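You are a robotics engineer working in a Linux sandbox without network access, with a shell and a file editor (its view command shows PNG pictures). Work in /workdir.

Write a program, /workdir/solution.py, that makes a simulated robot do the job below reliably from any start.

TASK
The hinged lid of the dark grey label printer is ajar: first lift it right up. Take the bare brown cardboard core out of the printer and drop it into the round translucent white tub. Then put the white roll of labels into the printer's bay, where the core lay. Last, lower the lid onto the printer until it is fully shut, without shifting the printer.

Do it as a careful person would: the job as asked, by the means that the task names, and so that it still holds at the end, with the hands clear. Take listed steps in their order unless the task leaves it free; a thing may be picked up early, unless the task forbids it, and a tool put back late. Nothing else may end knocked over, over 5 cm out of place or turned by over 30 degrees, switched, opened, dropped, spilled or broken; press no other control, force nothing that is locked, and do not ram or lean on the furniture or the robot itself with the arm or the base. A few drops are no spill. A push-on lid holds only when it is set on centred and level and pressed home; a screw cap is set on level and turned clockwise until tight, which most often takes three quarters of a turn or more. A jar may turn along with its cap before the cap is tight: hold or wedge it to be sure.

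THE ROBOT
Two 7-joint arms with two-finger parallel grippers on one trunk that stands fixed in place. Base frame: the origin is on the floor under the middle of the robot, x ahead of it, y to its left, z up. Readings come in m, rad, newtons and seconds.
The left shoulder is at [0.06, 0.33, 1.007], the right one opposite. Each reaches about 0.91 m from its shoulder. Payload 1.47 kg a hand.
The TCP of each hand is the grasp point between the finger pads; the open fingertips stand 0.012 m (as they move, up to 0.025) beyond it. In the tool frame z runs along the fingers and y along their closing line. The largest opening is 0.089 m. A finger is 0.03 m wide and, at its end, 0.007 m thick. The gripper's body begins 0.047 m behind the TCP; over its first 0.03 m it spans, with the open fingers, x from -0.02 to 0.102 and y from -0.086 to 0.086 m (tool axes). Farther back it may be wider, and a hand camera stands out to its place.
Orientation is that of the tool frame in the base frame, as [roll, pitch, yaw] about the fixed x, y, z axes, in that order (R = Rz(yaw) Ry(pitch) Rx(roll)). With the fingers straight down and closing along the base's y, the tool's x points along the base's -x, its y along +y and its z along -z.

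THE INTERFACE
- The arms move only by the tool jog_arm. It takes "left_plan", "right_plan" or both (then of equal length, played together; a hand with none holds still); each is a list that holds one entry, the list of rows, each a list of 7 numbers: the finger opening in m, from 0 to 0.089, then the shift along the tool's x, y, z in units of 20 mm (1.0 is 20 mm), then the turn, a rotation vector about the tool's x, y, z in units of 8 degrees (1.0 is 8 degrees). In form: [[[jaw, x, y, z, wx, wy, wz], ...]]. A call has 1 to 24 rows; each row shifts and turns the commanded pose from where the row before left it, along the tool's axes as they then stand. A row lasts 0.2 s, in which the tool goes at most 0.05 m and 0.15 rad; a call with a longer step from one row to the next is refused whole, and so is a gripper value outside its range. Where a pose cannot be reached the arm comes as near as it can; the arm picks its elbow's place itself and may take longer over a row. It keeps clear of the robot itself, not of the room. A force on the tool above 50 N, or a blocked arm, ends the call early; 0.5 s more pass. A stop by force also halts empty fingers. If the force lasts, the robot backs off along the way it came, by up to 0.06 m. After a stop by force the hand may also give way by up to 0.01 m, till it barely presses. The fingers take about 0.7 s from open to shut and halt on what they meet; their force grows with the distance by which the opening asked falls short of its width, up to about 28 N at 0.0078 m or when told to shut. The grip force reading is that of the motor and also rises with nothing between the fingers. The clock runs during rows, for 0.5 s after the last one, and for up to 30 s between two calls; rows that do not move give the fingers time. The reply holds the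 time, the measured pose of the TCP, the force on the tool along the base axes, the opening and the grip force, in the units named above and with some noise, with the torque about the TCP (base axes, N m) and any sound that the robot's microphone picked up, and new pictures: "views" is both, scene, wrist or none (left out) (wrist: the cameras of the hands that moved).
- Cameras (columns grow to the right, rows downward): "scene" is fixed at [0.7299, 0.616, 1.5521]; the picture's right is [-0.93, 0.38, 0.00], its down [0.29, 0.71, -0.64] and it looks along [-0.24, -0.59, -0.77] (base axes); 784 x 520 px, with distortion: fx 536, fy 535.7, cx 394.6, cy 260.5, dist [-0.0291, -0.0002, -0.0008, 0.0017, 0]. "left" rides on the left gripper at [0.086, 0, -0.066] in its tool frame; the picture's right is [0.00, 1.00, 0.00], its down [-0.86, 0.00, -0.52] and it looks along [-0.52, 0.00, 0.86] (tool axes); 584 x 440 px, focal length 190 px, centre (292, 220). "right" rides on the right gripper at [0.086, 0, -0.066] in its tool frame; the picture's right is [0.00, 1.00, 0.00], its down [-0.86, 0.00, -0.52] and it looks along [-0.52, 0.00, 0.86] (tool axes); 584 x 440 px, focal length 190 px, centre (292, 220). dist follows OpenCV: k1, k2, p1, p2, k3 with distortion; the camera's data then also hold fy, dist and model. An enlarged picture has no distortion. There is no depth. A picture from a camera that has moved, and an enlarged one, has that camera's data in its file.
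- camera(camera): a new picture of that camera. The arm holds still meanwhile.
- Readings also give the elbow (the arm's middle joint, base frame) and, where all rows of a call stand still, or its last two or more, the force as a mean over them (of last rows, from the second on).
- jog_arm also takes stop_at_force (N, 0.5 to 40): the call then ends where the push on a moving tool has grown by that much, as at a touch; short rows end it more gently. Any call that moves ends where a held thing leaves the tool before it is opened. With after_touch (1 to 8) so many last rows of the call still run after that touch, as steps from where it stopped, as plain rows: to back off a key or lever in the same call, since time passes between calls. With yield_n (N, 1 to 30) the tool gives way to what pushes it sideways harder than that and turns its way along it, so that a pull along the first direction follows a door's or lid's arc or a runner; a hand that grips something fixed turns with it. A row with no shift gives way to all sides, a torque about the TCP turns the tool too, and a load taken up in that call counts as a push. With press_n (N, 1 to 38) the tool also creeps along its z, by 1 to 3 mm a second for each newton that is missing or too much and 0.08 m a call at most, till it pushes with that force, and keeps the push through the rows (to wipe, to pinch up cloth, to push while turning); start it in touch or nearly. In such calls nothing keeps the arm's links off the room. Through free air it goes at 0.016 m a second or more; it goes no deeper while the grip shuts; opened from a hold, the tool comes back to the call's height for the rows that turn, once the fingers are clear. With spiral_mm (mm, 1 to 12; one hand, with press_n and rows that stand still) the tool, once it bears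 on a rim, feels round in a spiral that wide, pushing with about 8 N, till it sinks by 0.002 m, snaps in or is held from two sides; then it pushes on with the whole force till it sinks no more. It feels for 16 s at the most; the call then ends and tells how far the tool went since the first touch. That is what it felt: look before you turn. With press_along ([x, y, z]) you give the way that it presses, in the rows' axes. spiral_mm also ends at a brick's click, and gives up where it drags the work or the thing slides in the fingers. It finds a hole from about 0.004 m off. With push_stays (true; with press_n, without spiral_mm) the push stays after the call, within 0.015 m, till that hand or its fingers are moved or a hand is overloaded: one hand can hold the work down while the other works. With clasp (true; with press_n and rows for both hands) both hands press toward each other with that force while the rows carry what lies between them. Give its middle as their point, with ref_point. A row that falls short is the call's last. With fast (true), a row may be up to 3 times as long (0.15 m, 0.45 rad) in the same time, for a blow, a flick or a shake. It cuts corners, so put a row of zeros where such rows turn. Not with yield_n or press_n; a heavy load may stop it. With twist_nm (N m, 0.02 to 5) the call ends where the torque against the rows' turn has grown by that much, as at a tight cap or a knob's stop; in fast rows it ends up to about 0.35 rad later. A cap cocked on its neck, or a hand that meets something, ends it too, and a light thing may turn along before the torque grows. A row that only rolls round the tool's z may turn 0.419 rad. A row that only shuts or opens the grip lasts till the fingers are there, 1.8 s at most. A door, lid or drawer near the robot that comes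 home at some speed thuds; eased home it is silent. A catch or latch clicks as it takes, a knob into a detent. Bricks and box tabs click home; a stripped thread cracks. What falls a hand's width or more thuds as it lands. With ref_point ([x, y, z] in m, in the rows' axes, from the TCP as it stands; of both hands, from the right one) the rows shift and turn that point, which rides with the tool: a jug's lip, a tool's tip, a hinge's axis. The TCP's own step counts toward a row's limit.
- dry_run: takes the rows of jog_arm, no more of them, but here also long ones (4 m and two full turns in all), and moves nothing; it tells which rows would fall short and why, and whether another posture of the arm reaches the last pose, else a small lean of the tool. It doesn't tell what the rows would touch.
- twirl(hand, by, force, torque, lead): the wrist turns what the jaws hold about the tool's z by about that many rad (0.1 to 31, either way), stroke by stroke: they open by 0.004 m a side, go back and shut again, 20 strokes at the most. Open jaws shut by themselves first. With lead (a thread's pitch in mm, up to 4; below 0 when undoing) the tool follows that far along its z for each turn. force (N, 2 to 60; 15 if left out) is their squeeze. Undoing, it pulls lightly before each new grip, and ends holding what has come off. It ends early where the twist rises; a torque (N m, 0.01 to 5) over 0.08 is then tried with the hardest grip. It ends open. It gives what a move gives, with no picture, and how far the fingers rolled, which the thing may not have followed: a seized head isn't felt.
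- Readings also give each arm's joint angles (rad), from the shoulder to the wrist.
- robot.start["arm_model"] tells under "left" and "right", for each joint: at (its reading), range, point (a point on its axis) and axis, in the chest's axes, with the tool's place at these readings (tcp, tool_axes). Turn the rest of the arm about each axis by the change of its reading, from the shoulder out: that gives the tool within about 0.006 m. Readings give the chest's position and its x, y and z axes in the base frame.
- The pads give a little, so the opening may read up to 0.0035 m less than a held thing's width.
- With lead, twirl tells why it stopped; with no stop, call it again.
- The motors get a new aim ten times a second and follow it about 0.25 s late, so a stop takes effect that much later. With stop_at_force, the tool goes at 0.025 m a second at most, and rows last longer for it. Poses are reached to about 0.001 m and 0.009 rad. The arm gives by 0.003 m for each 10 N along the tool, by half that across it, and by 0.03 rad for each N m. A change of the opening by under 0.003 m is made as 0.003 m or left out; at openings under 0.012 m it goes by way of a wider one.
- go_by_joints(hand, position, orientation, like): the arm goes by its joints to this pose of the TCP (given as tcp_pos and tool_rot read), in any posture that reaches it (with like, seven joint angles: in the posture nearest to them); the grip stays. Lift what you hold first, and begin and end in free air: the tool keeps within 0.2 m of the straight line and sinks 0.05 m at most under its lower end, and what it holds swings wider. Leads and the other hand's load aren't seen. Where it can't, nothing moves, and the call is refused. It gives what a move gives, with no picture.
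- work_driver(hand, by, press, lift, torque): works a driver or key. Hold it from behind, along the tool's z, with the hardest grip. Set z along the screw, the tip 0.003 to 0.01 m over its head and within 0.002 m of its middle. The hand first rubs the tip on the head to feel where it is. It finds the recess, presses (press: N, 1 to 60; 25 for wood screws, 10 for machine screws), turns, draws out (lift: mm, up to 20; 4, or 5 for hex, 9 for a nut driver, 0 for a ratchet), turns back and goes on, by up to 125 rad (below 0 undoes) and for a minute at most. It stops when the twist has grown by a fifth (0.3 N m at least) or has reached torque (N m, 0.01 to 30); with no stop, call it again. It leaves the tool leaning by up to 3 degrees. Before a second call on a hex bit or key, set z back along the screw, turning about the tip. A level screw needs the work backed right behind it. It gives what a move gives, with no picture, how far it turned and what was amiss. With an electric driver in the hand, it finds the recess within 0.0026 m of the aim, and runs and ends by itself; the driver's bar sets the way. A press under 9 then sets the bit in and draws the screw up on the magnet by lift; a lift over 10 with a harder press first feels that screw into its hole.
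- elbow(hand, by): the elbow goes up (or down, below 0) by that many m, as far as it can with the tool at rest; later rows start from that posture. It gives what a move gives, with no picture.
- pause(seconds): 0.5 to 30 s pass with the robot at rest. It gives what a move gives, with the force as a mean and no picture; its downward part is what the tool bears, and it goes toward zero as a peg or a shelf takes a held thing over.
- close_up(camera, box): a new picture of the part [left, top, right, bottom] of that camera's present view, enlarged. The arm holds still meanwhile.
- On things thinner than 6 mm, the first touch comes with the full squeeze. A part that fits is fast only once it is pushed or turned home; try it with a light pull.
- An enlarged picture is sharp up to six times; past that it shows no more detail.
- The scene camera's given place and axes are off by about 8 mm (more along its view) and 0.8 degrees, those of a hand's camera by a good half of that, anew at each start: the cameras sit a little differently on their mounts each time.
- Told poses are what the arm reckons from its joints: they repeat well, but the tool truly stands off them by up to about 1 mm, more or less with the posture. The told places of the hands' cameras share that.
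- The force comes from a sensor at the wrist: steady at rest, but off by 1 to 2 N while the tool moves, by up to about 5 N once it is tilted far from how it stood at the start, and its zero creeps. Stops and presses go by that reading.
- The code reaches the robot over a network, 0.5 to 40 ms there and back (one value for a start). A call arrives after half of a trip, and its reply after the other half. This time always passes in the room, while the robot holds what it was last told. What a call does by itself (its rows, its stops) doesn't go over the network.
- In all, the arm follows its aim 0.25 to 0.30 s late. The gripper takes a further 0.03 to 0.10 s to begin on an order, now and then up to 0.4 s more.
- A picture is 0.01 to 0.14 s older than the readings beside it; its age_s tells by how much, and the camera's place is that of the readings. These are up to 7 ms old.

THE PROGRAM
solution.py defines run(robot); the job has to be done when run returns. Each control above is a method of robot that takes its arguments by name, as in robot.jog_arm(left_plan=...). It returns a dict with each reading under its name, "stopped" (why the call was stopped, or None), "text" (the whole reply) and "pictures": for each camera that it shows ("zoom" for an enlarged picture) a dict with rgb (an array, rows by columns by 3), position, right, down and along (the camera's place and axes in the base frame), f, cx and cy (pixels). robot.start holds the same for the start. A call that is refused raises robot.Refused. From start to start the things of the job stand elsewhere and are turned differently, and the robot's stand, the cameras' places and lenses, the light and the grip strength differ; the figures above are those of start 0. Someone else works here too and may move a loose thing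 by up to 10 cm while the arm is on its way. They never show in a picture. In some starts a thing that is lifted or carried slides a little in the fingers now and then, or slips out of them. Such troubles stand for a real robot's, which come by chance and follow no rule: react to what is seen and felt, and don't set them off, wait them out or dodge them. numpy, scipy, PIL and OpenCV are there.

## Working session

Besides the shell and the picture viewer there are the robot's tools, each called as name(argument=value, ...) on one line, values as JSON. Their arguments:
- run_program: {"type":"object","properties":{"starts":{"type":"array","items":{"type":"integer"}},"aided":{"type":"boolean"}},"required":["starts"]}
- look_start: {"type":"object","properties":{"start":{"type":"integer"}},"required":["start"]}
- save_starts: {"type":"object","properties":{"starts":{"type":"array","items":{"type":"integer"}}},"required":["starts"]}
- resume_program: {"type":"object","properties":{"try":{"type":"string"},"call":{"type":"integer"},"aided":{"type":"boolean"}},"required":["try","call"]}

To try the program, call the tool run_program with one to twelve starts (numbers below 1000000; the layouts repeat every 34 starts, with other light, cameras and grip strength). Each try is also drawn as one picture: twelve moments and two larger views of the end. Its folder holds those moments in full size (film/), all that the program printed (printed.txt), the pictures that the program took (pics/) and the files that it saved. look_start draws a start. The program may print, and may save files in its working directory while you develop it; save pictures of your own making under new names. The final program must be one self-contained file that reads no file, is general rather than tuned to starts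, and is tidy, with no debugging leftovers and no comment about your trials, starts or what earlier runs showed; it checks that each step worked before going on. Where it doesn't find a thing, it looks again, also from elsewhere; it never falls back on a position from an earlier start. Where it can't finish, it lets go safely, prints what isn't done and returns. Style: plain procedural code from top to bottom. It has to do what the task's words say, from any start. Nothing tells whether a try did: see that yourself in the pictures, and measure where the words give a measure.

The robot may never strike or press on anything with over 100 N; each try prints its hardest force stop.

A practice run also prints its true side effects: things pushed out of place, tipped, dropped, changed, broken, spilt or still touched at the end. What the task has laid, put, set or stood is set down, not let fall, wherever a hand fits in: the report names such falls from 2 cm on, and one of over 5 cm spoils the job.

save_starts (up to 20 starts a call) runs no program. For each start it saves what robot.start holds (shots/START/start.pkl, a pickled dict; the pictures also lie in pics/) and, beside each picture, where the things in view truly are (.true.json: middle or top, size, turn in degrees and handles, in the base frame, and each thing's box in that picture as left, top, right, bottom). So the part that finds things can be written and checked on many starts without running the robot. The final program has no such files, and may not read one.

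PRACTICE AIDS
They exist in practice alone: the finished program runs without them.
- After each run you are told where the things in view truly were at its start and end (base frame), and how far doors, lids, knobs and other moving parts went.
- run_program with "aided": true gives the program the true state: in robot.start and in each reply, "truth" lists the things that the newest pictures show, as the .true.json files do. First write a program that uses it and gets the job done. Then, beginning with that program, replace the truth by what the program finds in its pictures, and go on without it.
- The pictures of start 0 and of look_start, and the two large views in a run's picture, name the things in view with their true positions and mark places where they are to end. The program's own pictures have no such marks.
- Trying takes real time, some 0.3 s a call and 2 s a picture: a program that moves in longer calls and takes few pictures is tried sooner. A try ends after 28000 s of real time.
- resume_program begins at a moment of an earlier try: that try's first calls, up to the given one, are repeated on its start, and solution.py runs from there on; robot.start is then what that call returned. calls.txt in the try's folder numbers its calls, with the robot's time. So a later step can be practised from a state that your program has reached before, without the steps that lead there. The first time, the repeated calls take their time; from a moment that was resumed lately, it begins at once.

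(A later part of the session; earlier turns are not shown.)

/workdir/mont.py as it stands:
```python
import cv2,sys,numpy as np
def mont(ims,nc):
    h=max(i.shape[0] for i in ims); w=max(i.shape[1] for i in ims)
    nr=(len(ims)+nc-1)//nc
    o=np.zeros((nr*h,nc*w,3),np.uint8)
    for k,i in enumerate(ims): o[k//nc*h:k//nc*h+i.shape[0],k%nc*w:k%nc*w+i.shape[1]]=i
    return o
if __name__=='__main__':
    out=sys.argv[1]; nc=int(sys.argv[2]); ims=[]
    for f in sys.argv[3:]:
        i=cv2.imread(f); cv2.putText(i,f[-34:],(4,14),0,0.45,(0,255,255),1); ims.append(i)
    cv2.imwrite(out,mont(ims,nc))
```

```bash
cd /workdir && ls && cat src/1_head.py src/2_shapes.py
```

```text
dev.py
lib0.py
meas.py
mont.py
pics
pk.py
runs
shots
solution.py
src
start0
summ.py
t1.py
t2.py
t3.py
t4.py
v
vis0.py
"""Change the label roll of a printer: lid up, core into the tub, roll into the bay, lid shut.

Poses are 4 x 4 matrices in the base frame; lengths are in m, angles in degrees.
Things are found by laying the outlines of their known shapes onto the pictures.
"""
import itertools

import cv2
import numpy as np
from numpy.linalg import inv, norm
from scipy.ndimage import map_coordinates
from scipy.spatial.transform import Rotation

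X, Y, UP = np.eye(3)


class Trouble(Exception):
    """A step did not work out."""


# ---------------------------------------------------------------- geometry

def unit(vector):
    return np.asarray(vector, float) / norm(vector)


def pose(position=(0, 0, 0), turn=(0, 0, 0)):
    """The pose with this position and rotation vector."""
    matrix = np.eye(4)
    matrix[:3, :3] = Rotation.from_rotvec(turn, degrees=True).as_matrix()
    matrix[:3, 3] = position
    return matrix


def frame(position, y, z):
    """The pose with this z axis and its y axis as near as can be to y."""
    z = unit(z)
    y = unit(y - z * np.dot(y, z))
    matrix = np.eye(4)
    matrix[:3] = np.column_stack([np.cross(y, z), y, z, position])
    return matrix


def turn_of(matrix):
    return Rotation.from_matrix(matrix[:3, :3]).as_rotvec(degrees=True)


def moved(matrix, shift=(0, 0, 0), turn=(0, 0, 0)):
    """The pose shifted, and turned about its own origin, along the base's axes."""
    return pose(matrix[:3, 3] + shift, turn) @ pose(-matrix[:3, 3]) @ matrix


def apply(matrix, points):
    return np.asarray(points, float) @ matrix[:3, :3].T + matrix[:3, 3]


def grid(xs, ys, zs):
    return np.stack(np.meshgrid(xs, ys, zs), -1).reshape(-1, 3).astype(float)


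def ring(radius, z, x=0.0, y=0.0, count=48):
    angles = np.arange(count) * 2 * np.pi / count
    return np.column_stack([x + radius * np.cos(angles), y + radius * np.sin(angles), np.full(count, z)])


def slab(xs, ys, zs, radius):
    """The corner points of a box whose upright edges are rounded."""
    corners = grid([xs[0] + radius, xs[1] - radius], [ys[0] + radius, ys[1] - radius], zs)
    return np.vstack([ring(radius, z, x, y, 16) for x, y, z in corners])


# ---------------------------------------------------------------- shapes
# A shape is a list of convex parts: (the colour by which it stands out, its corner points).

# The printer's origin is on the table under the middle of its bay; x runs along the hinge, y to the front.
BAY_FLOOR = 0.020
BAY_HALF = np.array([0.050, 0.045])
PRINTER_TOP = 0.075
HINGE = np.array([0.0, -0.051, 0.074])
KEY = np.array([-0.030, 0.077, 0.077])
LID_OPEN = 105.0
PRINTER = [
    ("green", np.vstack([ring(0.009, z, *KEY[:2]) for z in (PRINTER_TOP, 0.0775)])),
    ("white", grid([-0.034, 0.034], [0.0995, 0.121], 0.039)),
    ("slate", np.vstack([grid([-0.056, 0.056], [-0.050, 0.050], [0.021, 0.0713]),
                         slab([-0.056, 0.056], [0.047, 0.099], [0.021, 0.0715], 0.011),
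                         slab([-0.052, 0.052], [0.051, 0.095], PRINTER_TOP, 0.007)])),
]
LID = [("slate", slab([-0.055, 0.055], [0.001, 0.0965], [0.001, 0.008], 0.009))]

# The core and the roll have their origin in the middle and z along their axis; the tub's is under its foot.
LENGTH = 0.052
RADIUS = {"core": 0.0075, "roll": 0.016, "tub": 0.056}
TUB_FOOT, TUB_HEIGHT = 0.045, 0.075
SHAPE = {
    "core": [("brown", np.vstack([ring(RADIUS["core"], z) for z in (-LENGTH / 2, LENGTH / 2)]))],
    "roll": [("white", np.vstack([ring(RADIUS["roll"], z) for z in (-LENGTH / 2, LENGTH / 2)]))],
    "tub": [("white", np.vstack([ring(TUB_FOOT, 0.0), ring(RADIUS["tub"], TUB_HEIGHT)]))],
}

# In the tool's frame: the hand camera as drawn, and the open fingers, each a plate with its pad.
WIDE = 0.089
CAMERA = frame([0.0865, 0.0, -0.066], [-0.856, 0.0, -0.517], [-0.517, 0.0, 0.856])
FINGER = np.vstack([slab([-0.016, 0.016], [-0.030, 0.012], [0.0459, 0.0509], 0.005),
                    slab([-0.015, 0.015], [-0.030, 0.011], [0.0444, 0.0459], 0.004)])[:, [0, 2, 1]]
FINGERS = [("dark", FINGER), ("dark", FINGER * [1, -1, 1])]
```

```bash
cd /workdir && cat src/3_vision.py src/4_search.py
```

```text
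# ---------------------------------------------------------------- outlines in pictures

def white_balance(rgb):
    """The gains that make the bright surfaces of a picture grey."""
    pixels = rgb.reshape(-1, 3).astype(float)
    pixels = pixels[pixels.max(1) < 250]
    bright = pixels[pixels.sum(1) >= np.percentile(pixels.sum(1), 70)]
    return np.median(bright.mean(1, keepdims=True) / (bright + 0.01), axis=0)


def make_view(picture, camera, gains):
    """A picture with its camera's pose and a map of each colour."""
    rgb = cv2.GaussianBlur((picture["rgb"] * gains / 255).astype(np.float32), (0, 0), 0.7)
    red, green, blue = rgb.transpose(2, 0, 1)
    return {"pose": camera, "f": picture["f"], "centre": np.array([picture["cx"], picture["cy"]]) - 0.5,
            "bend": picture.get("dist", [0.0])[0], "size": np.array(red.shape[::-1]),
            "white": 1.5 * rgb.min(2) - 0.5 * rgb.max(2), "dark": -rgb.mean(2),
            "green": 1.5 * (green - np.maximum(red, blue)), "slate": 2.5 * blue - 2.0 * red,
            "brown": 1.5 * (red - blue)}


def depth(view, points):
    return (points - view["pose"][:3, 3]) @ view["pose"][:3, 2]


def project(view, points):
    local = apply(inv(view["pose"]), points)
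    flat = local[..., :2] / np.maximum(local[..., 2:], 0.001)
    flat *= 1 + view["bend"] * np.minimum((flat ** 2).sum(-1, keepdims=True), 2)
    return flat * view["f"] + view["centre"]


def back_project(view, pixel, heights):
    """The points at these heights that show at a pixel."""
    flat = (pixel - view["centre"]) / view["f"]
    ray = view["pose"][:3, :3] @ [*(flat / (1 + view["bend"] * (flat @ flat))), 1.0]
    return view["pose"][:3, 3] + np.outer((np.asarray(heights) - view["pose"][2, 3]) / ray[2], ray)


def sample(image, pixels):
    return map_coordinates(image, [pixels[..., 1], pixels[..., 0]], order=1, mode="nearest")


def outline(view, corners, count=64):
    """Points in space evenly along the outline of a convex part, and their outward normals in the picture."""
    pixels = project(view, corners)
    hull = cv2.convexHull(pixels.astype(np.float32), returnPoints=False)[:, 0]
    hull = np.append(hull, hull[0])
    sides = np.diff(pixels[hull], axis=0)
    lengths = norm(sides, axis=1) + 1e-9
    starts = np.cumsum(lengths) - lengths
    spots = (np.arange(count) + 0.5) / count * lengths.sum()
    side = np.searchsorted(starts, spots) - 1
    share = ((spots - starts[side]) / lengths[side])[:, None]
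    points = corners[hull[side]] * (1 - share) + corners[hull[side + 1]] * share
    return points, (sides[:, ::-1] * [1, -1] / lengths[:, None])[side]


def contrast(views, shape, place, shifts, gap):
    """For each shift of the shape: how well it stands out along its outline, up to 1."""
    scores = []
    for view, (colour, corners) in itertools.product(views, shape):
        points, normals = outline(view, apply(place, corners), 32)
        across = normals * max(1.0, gap * view["f"] / max(depth(view, points).mean(), 0.02))
        pixels = project(view, points + shifts[:, None])
        step = sample(view[colour], pixels - across) - sample(view[colour], pixels + across)
        scores.append(np.tanh(step / 0.25).mean(1))
    return np.mean(scores, axis=0)


def nearest_edges(view, colour, points, normals, reach):
    """How many pixels out from each outline point the colour falls off, and how clearly (0 to 1)."""
    steps = np.arange(-reach - 1, reach + 1.01, 0.25)
    profile = sample(view[colour], project(view, points)[:, None] + normals[:, None] * steps[:, None])
    fall, steps = profile[:, :-8] - profile[:, 8:], steps[4:-4]
    best = np.argmax(fall * (1 - 0.5 * (steps / reach) ** 2), axis=1)
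    return steps[best], np.clip(fall[np.arange(len(best)), best] / 0.06 - 0.4, 0, 1)


def fit(views, shape, guess, spread, finest=0.0012, usable=None):
    """Draw a shape onto the edges in the pictures: its pose, and the share of its outline that lies on edges.

    spread tells how far the guess may be off: along x, y, z and about them.
    usable picks the outline points that count, by their place in the shape.
    """
    spread, change = np.asarray(spread, float), np.zeros(6)
    for reach in np.maximum([0.006, 0.004, 0.003, 0.002, 0.0, 0.0], finest):
        place = moved(guess, *(change * spread).reshape(2, 3))
        nudges = [moved(place, *step.reshape(2, 3)) @ inv(place) for step in np.diag(spread) * 0.01]
        slopes, offsets, weights = [], [], []
        for view, (colour, corners) in itertools.product(views, shape):
            points, normals = outline(view, apply(place, corners))
            span = max(2.0, reach * view["f"] / max(depth(view, points).mean(), 0.02))
            offset, weight = nearest_edges(view, colour, points, normals, span)
            flow = np.array([project(view, apply(nudge, points)) for nudge in nudges]) - project(view, points)
            keep = usable(apply(inv(place), points)) if usable else slice(None)
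            slopes.append((flow * normals).sum(2).T[keep] * 100 * 3 / span)
            offsets.append(offset[keep] * 3 / span)
            weights.append(weight[keep])
        slopes, offsets, weights = map(np.concatenate, (slopes, offsets, weights))
        step, trust = np.zeros(6), weights
        for _ in range(6):
            weighted = slopes.T * trust
            step = np.linalg.solve(weighted @ slopes + np.eye(6), weighted @ offsets - change)
            trust = weights / (1 + (offsets - slopes @ step) ** 2) ** 2
        change += step
    return moved(guess, *(change * spread).reshape(2, 3)), np.mean(weights * (abs(offsets - slopes @ step) < 2))


def fit_camera(view):
    """Where a hand's camera truly sits in the tool's frame, from a view of the open fingers."""
    steps = np.arange(-0.014, 0.0141, 0.002)
    shifts = grid(steps, steps, steps)
    guess = pose(shifts[np.argmax(contrast([view], FINGERS, np.eye(4), shifts, 0.0015))])
    fingers, share = fit([view], FINGERS, guess, [0.01] * 3 + [0.3] * 3, 0.001,
                         usable=lambda points: points[:, 2] > 0.6 * points[:, 0] - 0.010)
    return inv(fingers) @ CAMERA if share > 0.8 else None


# ---------------------------------------------------------------- searching the pictures

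def peaks(image, count, radius):
    """The [column, row] of the highest positive local peaks of a map."""
    size = 2 * radius + 1
    rows, columns = np.nonzero((image >= cv2.dilate(image, np.ones((size, size), np.uint8))) & (image > 0.03))
    order = np.argsort(-image[rows, columns])[:count]
    return np.column_stack([columns, rows])[order]


def search_printer(views, heights):
    """The printer's pose or None: it is tried round each green spot, at each turn and height."""
    trials = []
    for pixel in peaks(cv2.blur(views[0]["green"], (5, 5)), 5, 15):
        keys = back_project(views[0], pixel, heights + KEY[2])
        middle = keys[len(keys) // 2]
        for yaw in range(0, 360, 6):
            place = pose(middle, UP * yaw) @ pose(-KEY)
            scores = contrast(views, PRINTER, place, keys - middle, 0.004)
            trials.append((scores.max(), moved(place, keys[scores.argmax()] - middle)))
    trials.sort(key=lambda trial: -trial[0])
    fits = [fit(views, PRINTER, guess, [0.02, 0.02, 0.02, 0, 0, 5]) for _, guess in trials[:3]]
    printer, share = max(fits, key=lambda result: result[1], default=(None, 0))
    return printer if share > 0.5 else None


def search_lid(views, printer):
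    """The angle at which the lid stands."""
    angles = np.arange(0.0, LID_OPEN + 3)
    scores = [contrast(views, LID, printer @ pose(HINGE, X * angle), np.zeros((1, 3)), 0.002) for angle in angles]
    return angles[np.argmax(scores)]


def support(printer, point):
    """How high over the table the surface under a point is."""
    x, y, _ = apply(inv(printer), point)
    if abs(x) < BAY_HALF[0] and abs(y) < BAY_HALF[1]:
        return BAY_FLOOR
    return PRINTER_TOP if abs(x) < 0.056 and 0 < y < 0.099 else 0.0


def likely_spots(view, name, printer, around, radius):
    """Where, on the table or on the printer, a view shows patches of a thing's colour and size."""
    middle = TUB_HEIGHT / 2 if name == "tub" else RADIUS[name]
    steps = np.arange(-radius, radius, 0.003)
    points = grid(around[0] + steps, around[1] + steps, printer[2, 3] + middle).reshape(len(steps), -1, 3)
    pixels = project(view, points)
    inside = ((pixels > 0) & (pixels < view["size"])).all(2)
    plan = sample(view[SHAPE[name][0][0]], pixels)
    size = 2 * int(RADIUS[name] * 0.55 / 0.003) + 1
    solid = cv2.blur(cv2.erode(plan, np.ones((size, size), np.uint8)), (3, 3))
    patches = (solid - cv2.blur(plan, (3 * size + 12,) * 2)) * inside
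    for column, row in peaks(patches, 5, size + 3):
        levels = [0.0] if name == "tub" else [0.0, BAY_FLOOR, PRINTER_TOP]
        for level, point in zip(levels, back_project(view, pixels[row, column], printer[2, 3] + middle + np.array(levels))):
            if support(printer, point) == level:
                yield point - UP * middle * (name == "tub")


def search_thing(views, name, printer, around, radius):
    """The poses at which the core, the roll or the tub seems to be, with their scores, the best first."""
    shape, found = SHAPE[name], []
    steps = np.arange(-6, 7) * (0.005 if name == "tub" else 0.003)
    shifts = grid(steps, steps, 0)
    for spot in (spot for view in views for spot in likely_spots(view, name, printer, around, radius)):
        if name == "tub":
            places = [pose(spot)]
        else:
            places = [frame(spot, UP, axis) for axis in ring(1, 0, count=24)[:12]]
        scores = np.array([contrast(views, shape, place, shifts, 0.003) for place in places])
        turn, shift = np.unravel_index(scores.argmax(), scores.shape)
        place, share = fit(views, shape, moved(places[turn], shifts[shift]), [0.01, 0.01, 0.0003, 0, 0, 10])
        if all(norm(place[:3, 3] - other[:3, 3]) > 0.005 for _, other in found):
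            found.append((share * contrast(views, shape, place, np.zeros((1, 3)), 0.003)[0], place))
    return sorted(found, key=lambda result: -result[0])
```

```bash
cd /workdir && cat dev.py lib0.py && cat t4.py && cat runs/004_start0/solution.py | tail -150
```

```text
import glob,pickle,json,time
from mont import mont
for f in sorted(glob.glob('/workdir/src/*.py')): exec(compile(open(f).read(),f,'exec'))
np.set_printoptions(precision=2,suppress=True,linewidth=170)
def load(d,n): return pickle.load(open(f'{d}/{n}.pkl','rb'))
RUNS=['runs/006_start1']+sorted(glob.glob('runs/007_*'),key=lambda s:int(s.split('start')[1]))
U_=unit([1,1,0]); V_=np.cross(UP,U_)
def true_printer(T):
    c=np.array(T['printer lid']['pivot'])+V_*.051; ref=np.array([0.6817,0.0539,0.75]); d=c-ref
    return frame(ref+U_*np.round(d@U_/.05)*.05+V_*np.round(d@V_/.05)*.05,V_,UP)
def tr(d): return {t['name']:t for t in load(d,'start')['truth']}
def shot_truth(s):
    return {t['name']:t for c in ['left','right','scene'] for t in json.load(open(f'shots/{s}/pics/000_{c}.true.json'))['things']}
def dview(pic,gains,tcp=None,mount=CAMERA):
    cam=frame(pic['position'],pic['down'],pic['along'])
    if tcp is not None:
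        tool=cam@inv(CAMERA); tool[:3,3]=tcp; cam=tool@mount
    return dict(make_view(pic,cam,gains),rgb=pic['rgb'])
def dcalib(d,h):
    D=[load(d,f'f{h[0]}{i}')['pic'] for i in range(4)]
    return fit_camera(make_view(dict(D[0],rgb=np.max([x['rgb'] for x in D],0)),CAMERA,1.0))
def dviews(d,names):
    m=dcalib(d,'left'); g=white_balance(load(d,'start')['pictures']['left']['rgb'])
    return [dview(D['pic'],g,D['read']['left_tcp_pos'],m) for D in [load(d,n) for n in names]]
def draw(view,items,k=1):
    im=np.ascontiguousarray(view['rgb'][...,::-1]).copy()
    if k!=1: im=cv2.resize(im,None,fx=k,fy=k,interpolation=cv2.INTER_CUBIC)
    for parts,T in items:
      for ch,V in parts:
        P,n=outline(view,apply(T,V),90)
        for p in (project(view,P)+.5)*k-.5: cv2.circle(im,(int(round(p[0])),int(round(p[1]))),0 if k==1 else 1,(0,0,255),-1)
    return im
def perr(T,T0):
    E=inv(T0)@T; return np.r_[E[:3,3]*1000,turn_of(E)]
def fullviews(d):
    m=dcalib(d,'left'); g=white_balance(load(d,'start')['pictures']['left']['rgb']); o=[]
    for f,n in zip(sorted(glob.glob(d+'/pics/*left.png'))[1:3],['c0','c1']):
        j=json.load(open(f[:-3]+'json')); j={k:np.array(v) if isinstance(v,list) else v for k,v in j.items()}; j['rgb']=cv2.imread(f)[...,::-1]
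        o.append(dview(j,g,load(d,n)['read']['left_tcp_pos'],m))
    return o
NAMES={'core':'bare label core','roll':'thin used label roll','tub':'weighing tub'}
def terr(name,T,t):
    c=np.array(t['centre'])-UP*(.038 if name=='tub' else 0)
    return np.r_[(T[:3,3]-c)*1000,0 if name=='tub' else (np.degrees(np.arctan2(T[1,2],T[0,2]))-t['yaw']+90)%180-90].round(1)
import pickle
import numpy as np, cv2
from scipy.spatial.transform import Rotation as Rot
UP=np.array([0,0,1.])
S={}
def unit(v): return np.asarray(v,float)/np.linalg.norm(v)
def pose(h):
    r=S['r']; return np.array(r[h+'_tcp_pos']), Rot.from_euler('xyz',r[h+'_tool_rot']).as_matrix()
def frame(z,y):
    z=unit(z); y=unit(y-z*(y@z)); return np.column_stack([np.cross(y,z),y,z])
def rows_for(h,way,jaw,step=0.04,turn=0.14):
    p,R=pose(h); rows=[]
    for q,Q in way:
        rv=Rot.from_matrix(R.T@Q).as_rotvec()
        n=max(1,int(np.ceil(max(np.linalg.norm(q-p)/step,np.linalg.norm(rv)/turn))))
        for i in range(n):
            rows.append([float(jaw),*(R.T@(q-p)/n/0.02).tolist(),*(rv/n/np.radians(8)).tolist()])
            R=R@Rot.from_rotvec(rv/n).as_matrix()
        p=q
    return rows
def show(h,tag=''):
    r=S['r']; print(tag,'t',r['clock'],'p',r[h+'_tcp_pos'],'F',r[h+'_force'],'T',r[h+'_ft_torque'],'w',r[h+'_gripper_width'],'g',r[h+'_finger_force'],'q',r[h+'_joint angles'],'stop',r['stopped'],[l for l in r['text'].split('\n') if not l.startswith(('left_','right_','clock','chest','left joints','right joints','stopped'))])
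def move(h,way,jaw,step=0.04,turn=0.14,still=0,tag='',**kw):
    rows=rows_for(h,way,jaw,step,turn)+[[float(jaw),0,0,0,0,0,0]]*still
    for i in range(0,len(rows),24):
        S['r']=S['robot'].jog_arm(**{h+'_plan':[rows[i:i+24]]},**kw)
        if S['r']['stopped']: break
    show(h,tag)
    if way:
        p,R=pose(h); print('    err',np.round((p-way[-1][0])*1000,1),np.round(np.degrees(Rot.from_matrix(R.T@way[-1][1]).as_rotvec()),2))
    return S['r']
def snap(cam,name,box=None):
    r=S['robot'].camera(camera=cam) if box is None else S['robot'].close_up(camera=cam,box=[int(b) for b in box])
    pic=r['pictures'][cam if box is None else 'zoom']
    pickle.dump({'pic':pic,'truth':r.get('truth'),'read':{k:v for k,v in S['r'].items() if k not in('pictures','truth')}},open(name+'.pkl','wb'))
    return pic,r
def truth(r):
    t=r['truth']
    if isinstance(t,dict): t=t.get('things',t)
    return {x['name']:x for x in t}
def project(pic,P):
    d=np.asarray(P)-pic['position']; z=d@pic['along']
    return np.stack([pic['cx']+pic['f']*(d@pic['right'])/z,pic['cy']+pic['f']*(d@pic['down'])/z],-1)
def box_at(pic,P,r):
    c=project(pic,P); h=pic['f']*r/((np.asarray(P)-pic['position'])@pic['along'])
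    H,W=pic['rgb'].shape[:2]
    return [max(0,c[0]-h*W/H),max(0,c[1]-h),min(W,c[0]+h*W/H),min(H,c[1]+h)]
from scipy.optimize import least_squares
def fk(model,q):
    R=np.eye(3); t=np.zeros(3); pts=[]
    for a,p,d in zip(model['axis'],model['point'],np.asarray(q)-model['at']):
        p=np.array(p); pts.append(R@p+t)
        Q=Rot.from_rotvec(unit(a)*d).as_matrix()
        t=t+R@(p-Q@p); R=R@Q
    return R@np.array(model['tcp'])+t, R@np.array(model['tool_axes']).T, np.array(pts)
def ik(model,p,R,chest=np.array([0,0,1.007])):
    p=p-chest; d=p-model['point'][0]
    s=np.sign(model['axis'][0][2])
    head=np.arctan2(d[1],d[0])
    q0=np.array([s*head,0.6,0,1.3,0,1.2,0.])
    _,R0,_=fk(model,q0); x=R0.T@R[:,0]; q0[6]=s*np.arctan2(x[1],x[0])
    def res(q):
        a,A,_=fk(model,q); return np.r_[a-p,0.3*Rot.from_matrix(A.T@R).as_rotvec(),0.01*q[2]]
    o=least_squares(res,q0); q=o.x; q[6]=(q[6]+np.pi)%(2*np.pi)-np.pi
    return q,np.linalg.norm(o.fun[:6])
def goj(h,p,R,tag=''):
    q,e=ik(S['model'][h],p,R); print('ik',q.round(2),round(e,4))
    S['r']=S['robot'].go_by_joints(hand=h,position=p.tolist(),orientation=Rot.from_matrix(R).as_euler('xyz').tolist(),like=np.clip(q,-3.05,3.05).tolist()); show(h,tag)
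def tip(w): return 0.055*np.cos(np.arcsin((w/2-0.009)/0.055))-0.030
def st():
    T=truth(S['r']); print('      ',{n[:9]:(t.get('now',t.get('yaw')),t.get('centre')) for n,t in T.items() if n in('printer lid','label printer','bare label core','thin used label roll')})
def Rz(a): return Rot.from_euler('z',a,degrees=True).as_matrix()
from dev import *
for s in range(20):
    pic=pickle.load(open(f'shots/{s}/start.pkl','rb'))['pictures']['scene']; T=shot_truth(s); v=dview(pic,white_balance(pic['rgb']))
    t0=time.time(); P=search_printer([v],np.arange(.55,.951,.01)); t1=time.time()
    if P is None: print(s,'none'); continue
    P0=true_printer(T); e=perr(P,P0)
    Q=search_printer([v],np.array([.75])); Q,q=fit([v],PRINTER,moved(Q,back_project(v,project(v,Q[:3,3]),[.75])[0]-Q[:3,3]),[.01,.01,0,0,0,3]); v['pose']=moved(v['pose'],P0[:3,3]-Q[:3,3])
    o=''
    for n in('tub','roll'):
        F=search_thing([v],n,P0,P0[:3,3],.5); o+=f' {n} {terr(n,F[0][1],T[NAMES[n]])} {np.array([f[0] for f in F[:2]])}'
    print(s,e[[0,1,2,5]].round(0),round(q,2),o,round(t1-t0,1),round(time.time()-t1,1))
for d in RUNS:
    T=tr(d); P0=true_printer(T); vs=fullviews(d); P=search_printer(vs,np.arange(.67,.83,.005))
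    o=''
    for n in NAMES:
        F=search_thing(vs,n,P,P[:3,3],.5); o+=f' {n} {terr(n,F[0][1],T[NAMES[n]])} {np.array([f[0] for f in F[:2]])}'
    print(d[-7:],perr(P,P0)[[0,1,2,5]].round(1),search_lid(vs,P),search_lid(vs[1:],P),o)
    o=''
    for n,f in(('roll','r0'),('tub','t0')):
        if glob.glob(f'{d}/{f}.pkl'):
            F=search_thing(dviews(d,[f]),n,P,T[NAMES[n]]['centre'],.17); o+=f' {n} {terr(n,F[0][1],T[NAMES[n]])} {np.array([f[0] for f in F[:2]])}'
    print('      close',o)
import pickle
import numpy as np, cv2
from scipy.spatial.transform import Rotation as Rot
UP=np.array([0,0,1.])
S={}
def unit(v): return np.asarray(v,float)/np.linalg.norm(v)
def pose(h):
    r=S['r']; return np.array(r[h+'_tcp_pos']), Rot.from_euler('xyz',r[h+'_tool_rot']).as_matrix()
def frame(z,y):
    z=unit(z); y=unit(y-z*(y@z)); return np.column_stack([np.cross(y,z),y,z])
def rows_for(h,way,jaw,step=0.04,turn=0.14):
    p,R=pose(h); rows=[]
    for q,Q in way:
        rv=Rot.from_matrix(R.T@Q).as_rotvec()
        n=max(1,int(np.ceil(max(np.linalg.norm(q-p)/step,np.linalg.norm(rv)/turn))))
        for i in range(n):
            rows.append([float(jaw),*(R.T@(q-p)/n/0.02).tolist(),*(rv/n/np.radians(8)).tolist()])
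            R=R@Rot.from_rotvec(rv/n).as_matrix()
        p=q
    return rows
def show(h,tag=''):
    r=S['r']; print(tag,'t',r['clock'],'p',r[h+'_tcp_pos'],'F',r[h+'_force'],'T',r[h+'_ft_torque'],'w',r[h+'_gripper_width'],'g',r[h+'_finger_force'],'q',r[h+'_joint angles'],'stop',r['stopped'],[l for l in r['text'].split('\n') if not l.startswith(('left_','right_','clock','chest','left joints','right joints','stopped'))])
def move(h,way,jaw,step=0.04,turn=0.14,still=0,tag='',**kw):
    rows=rows_for(h,way,jaw,step,turn)+[[float(jaw),0,0,0,0,0,0]]*still
    for i in range(0,len(rows),24):
        S['r']=S['robot'].jog_arm(**{h+'_plan':[rows[i:i+24]]},**kw)
        if S['r']['stopped']: break
    show(h,tag)
    if way:
        p,R=pose(h); print('    err',np.round((p-way[-1][0])*1000,1),np.round(np.degrees(Rot.from_matrix(R.T@way[-1][1]).as_rotvec()),2))
    return S['r']
def snap(cam,name,box=None):
    r=S['robot'].camera(camera=cam) if box is None else S['robot'].close_up(camera=cam,box=[int(b) for b in box])
    pic=r['pictures'][cam if box is None else 'zoom']
    pickle.dump({'pic':pic,'truth':r.get('truth'),'read':{k:v for k,v in S['r'].items() if k not in('pictures','truth')}},open(name+'.pkl','wb'))
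    return pic,r
def truth(r):
    t=r['truth']
    if isinstance(t,dict): t=t.get('things',t)
    return {x['name']:x for x in t}
def project(pic,P):
    d=np.asarray(P)-pic['position']; z=d@pic['along']
    return np.stack([pic['cx']+pic['f']*(d@pic['right'])/z,pic['cy']+pic['f']*(d@pic['down'])/z],-1)
def box_at(pic,P,r):
    c=project(pic,P); h=pic['f']*r/((np.asarray(P)-pic['position'])@pic['along'])
    H,W=pic['rgb'].shape[:2]
    return [max(0,c[0]-h*W/H),max(0,c[1]-h),min(W,c[0]+h*W/H),min(H,c[1]+h)]
from scipy.optimize import least_squares
def fk(model,q):
    R=np.eye(3); t=np.zeros(3); pts=[]
    for a,p,d in zip(model['axis'],model['point'],np.asarray(q)-model['at']):
        p=np.array(p); pts.append(R@p+t)
        Q=Rot.from_rotvec(unit(a)*d).as_matrix()
        t=t+R@(p-Q@p); R=R@Q
    return R@np.array(model['tcp'])+t, R@np.array(model['tool_axes']).T, np.array(pts)
def ik(model,p,R,chest=np.array([0,0,1.007])):
    p=p-chest; d=p-model['point'][0]
    s=np.sign(model['axis'][0][2])
    head=np.arctan2(d[1],d[0])
    q0=np.array([s*head,0.6,0,1.3,0,1.2,0.])
    _,R0,_=fk(model,q0); x=R0.T@R[:,0]; q0[6]=s*np.arctan2(x[1],x[0])
    def res(q):
        a,A,_=fk(model,q); return np.r_[a-p,0.3*Rot.from_matrix(A.T@R).as_rotvec(),0.01*q[2]]
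    o=least_squares(res,q0); q=o.x; q[6]=(q[6]+np.pi)%(2*np.pi)-np.pi
    return q,np.linalg.norm(o.fun[:6])
def goj(h,p,R,tag=''):
    q,e=ik(S['model'][h],p,R); print('ik',q.round(2),round(e,4))
    S['r']=S['robot'].go_by_joints(hand=h,position=p.tolist(),orientation=Rot.from_matrix(R).as_euler('xyz').tolist(),like=np.clip(q,-3.05,3.05).tolist()); show(h,tag)
def tip(w): return 0.055*np.cos(np.arcsin((w/2-0.009)/0.055))-0.030
def st():
    T=truth(S['r']); print('      ',{n[:9]:(t.get('now',t.get('yaw')),t.get('centre')) for n,t in T.items() if n in('printer lid','label printer','bare label core','thin used label roll')})
def Rz(a): return Rot.from_euler('z',a,degrees=True).as_matrix()
def run(robot):
    S['robot']=robot; S['r']=robot.start; S['model']=robot.start['arm_model']
    T=truth(robot.start)
    sc=robot.start['pictures']['scene']
    piv=np.array(T['printer lid']['pivot']); u=unit(T['printer lid']['axis']); v=np.cross(UP,u)
    def lean(a): a=np.radians(a); return frame(-UP*np.cos(a)-v*np.sin(a),u)
    def arc(r,th): th=np.radians(th); return piv+r*(v*np.cos(th)+UP*np.sin(th))
    h='left'
    goj(h,piv+v*0.12+UP*0.14,lean(0))
    R=lean(35); corner=R@np.array([-0.015,0,0.025])
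    p0=arc(0.099,19)-corner
    move(h,[(p0-R[:,2]*0.06,R)],0.0)
    move(h,[(p0,R)],0.0,step=0.01)
    move(h,[(arc(r,th)-corner,R) for th,r in [(23,.096),(27,.094),(35,.092),(45,.09),(60,.088),(75,.088),(90,.088),(98,.088)]],0.0,step=0.01)
    move(h,[(arc(.088,109)-corner,R)],0.0,step=0.001,views='scene',stop_at_force=1.5,tag='end'); st()
    move(h,[(arc(.12,80)-corner,R),(piv+v*0.10+UP*0.14,lean(0))],0.0)
    cam=np.array([0.086,0,-0.066])
    for i,(a,yaw,cu,cv,cz) in enumerate([(0,0,0,0.2,0.19),(0,-70,0.08,0.17,0.22),(30,0,0,0.26,0.15),(-10,0,0,0.14,0.23),(20,-40,0.1,0.22,0.17),(0,-130,0.06,0.12,0.22),(0,0,-0.07,0.19,0.17)]):
        R=Rz(yaw)@lean(a)
        move(h,[(piv+u*cu+v*cv+UP*cz-R@cam,R)],0.089,still=1,views='wrist',tag='view')
        snap('left','c%d'%i,box_at(S['r']['pictures']['left'],piv+v*0.09-UP*0.02,0.1))
    core=np.array(T['bare label core']['centre'])
    R=lean(6); w=0.063
    p=core+UP*(-0.002)-R[:,2]*tip(0.052)
    move(h,[(p-R[:,2]*0.11,R),(p-R[:,2]*0.06,R)],w,views='wrist')
    move(h,[(p,R)],w,step=0.005,stop_at_force=4,views='both',tag='down'); st()
    snap('scene','a0',box_at(sc,piv+v*0.06+UP*0.01,0.1))
    move(h,[],0.049,still=3,views='wrist',tag='grip'); st()
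    move(h,[(p-R[:,2]*0.10,R)],0.049,step=0.01,views='both',tag='up'); st()
    tub=np.array(T['weighing tub']['centre'])
    q=np.array([*tub[:2],0.895])
    move(h,[(q,R)],0.049,step=0.02,views='both',tag='over'); st()
    move(h,[(q-UP*0.065,R)],0.049,step=0.005,stop_at_force=4,views='both',tag='in'); st()
    move(h,[],0.06,still=3,views='both',tag='drop'); st()
    move(h,[(q+UP*0.05,R)],0.06,views='both'); st()
    roll=np.array(T['thin used label roll']['centre']); ya=T['thin used label roll']['yaw']
    dy=(ya-45+170)%180-170
    Rr=Rz(dy)@R
    p=roll-R[:,2]*0-Rr[:,2]*(tip(0.052)-0.009)
    move(h,[(p+UP*0.16,Rr)],0.08,views='both'); st()
    move(h,[(p+UP*0.03,Rr)],0.08,step=0.02)
    move(h,[(p,Rr)],0.08,step=0.005,stop_at_force=4,views='both',tag='down'); st()
    move(h,[],0.044,still=3,views='both',tag='grip'); st()
    p2=core+UP*0.0085-R[:,2]*(tip(0.052)-0.009)
    move(h,[(p+UP*0.11,Rr),(p2-R[:,2]*0.09,R)],0.044,step=0.02,views='both',tag='over'); st()
    move(h,[(p2-R[:,2]*0.006,R)],0.044,step=0.005,stop_at_force=4,tag='down')
    move(h,[(p2+R[:,2]*0.005,R)],0.044,step=0.001,stop_at_force=2.5,views='both',tag='touch'); st()
    move(h,[],0.06,still=3,views='both',tag='release'); st()
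    move(h,[(p2-R[:,2]*0.08,R),(piv+v*0.06+UP*0.15,R)],0.06,step=0.015,views='both'); st()
    R=lean(30); corner=R@np.array([0.015,0,0.025])
    p0=arc(0.105,124)-corner
    move(h,[(p0-R[:,2]*0.07,R)],0.0,still=2)
    move(h,[(p0,R)],0.0,step=0.005,stop_at_force=3,views='scene',tag='behind'); st()
    snap('scene','a1',box_at(sc,piv+UP*0.08,0.1))
    for th,r,a in [(110,.1,30),(95,.097,25),(80,.094,20),(65,.09,15),(50,.088,10),(35,.088,5),(20,.088,0),(10,.088,0)]:
        R=lean(a); corner=R@np.array([0.015,0,0.025])
        move(h,[(arc(r,th)-corner,R)],0.0,step=0.007,views='scene',tag=str(th)); st()
    for f in (2,4,8):
        move(h,[(arc(.088,-3)-corner,R)],0.0,step=0.001,stop_at_force=f,views='scene',tag='press'); st()
    snap('scene','a2',box_at(sc,piv+v*0.06+UP*0.01,0.1))
    move(h,[(piv+v*0.10+UP*0.12,R)],0.0,views='both'); st()
    snap('scene','a3',box_at(sc,piv+v*0.06+UP*0.01,0.1))
```

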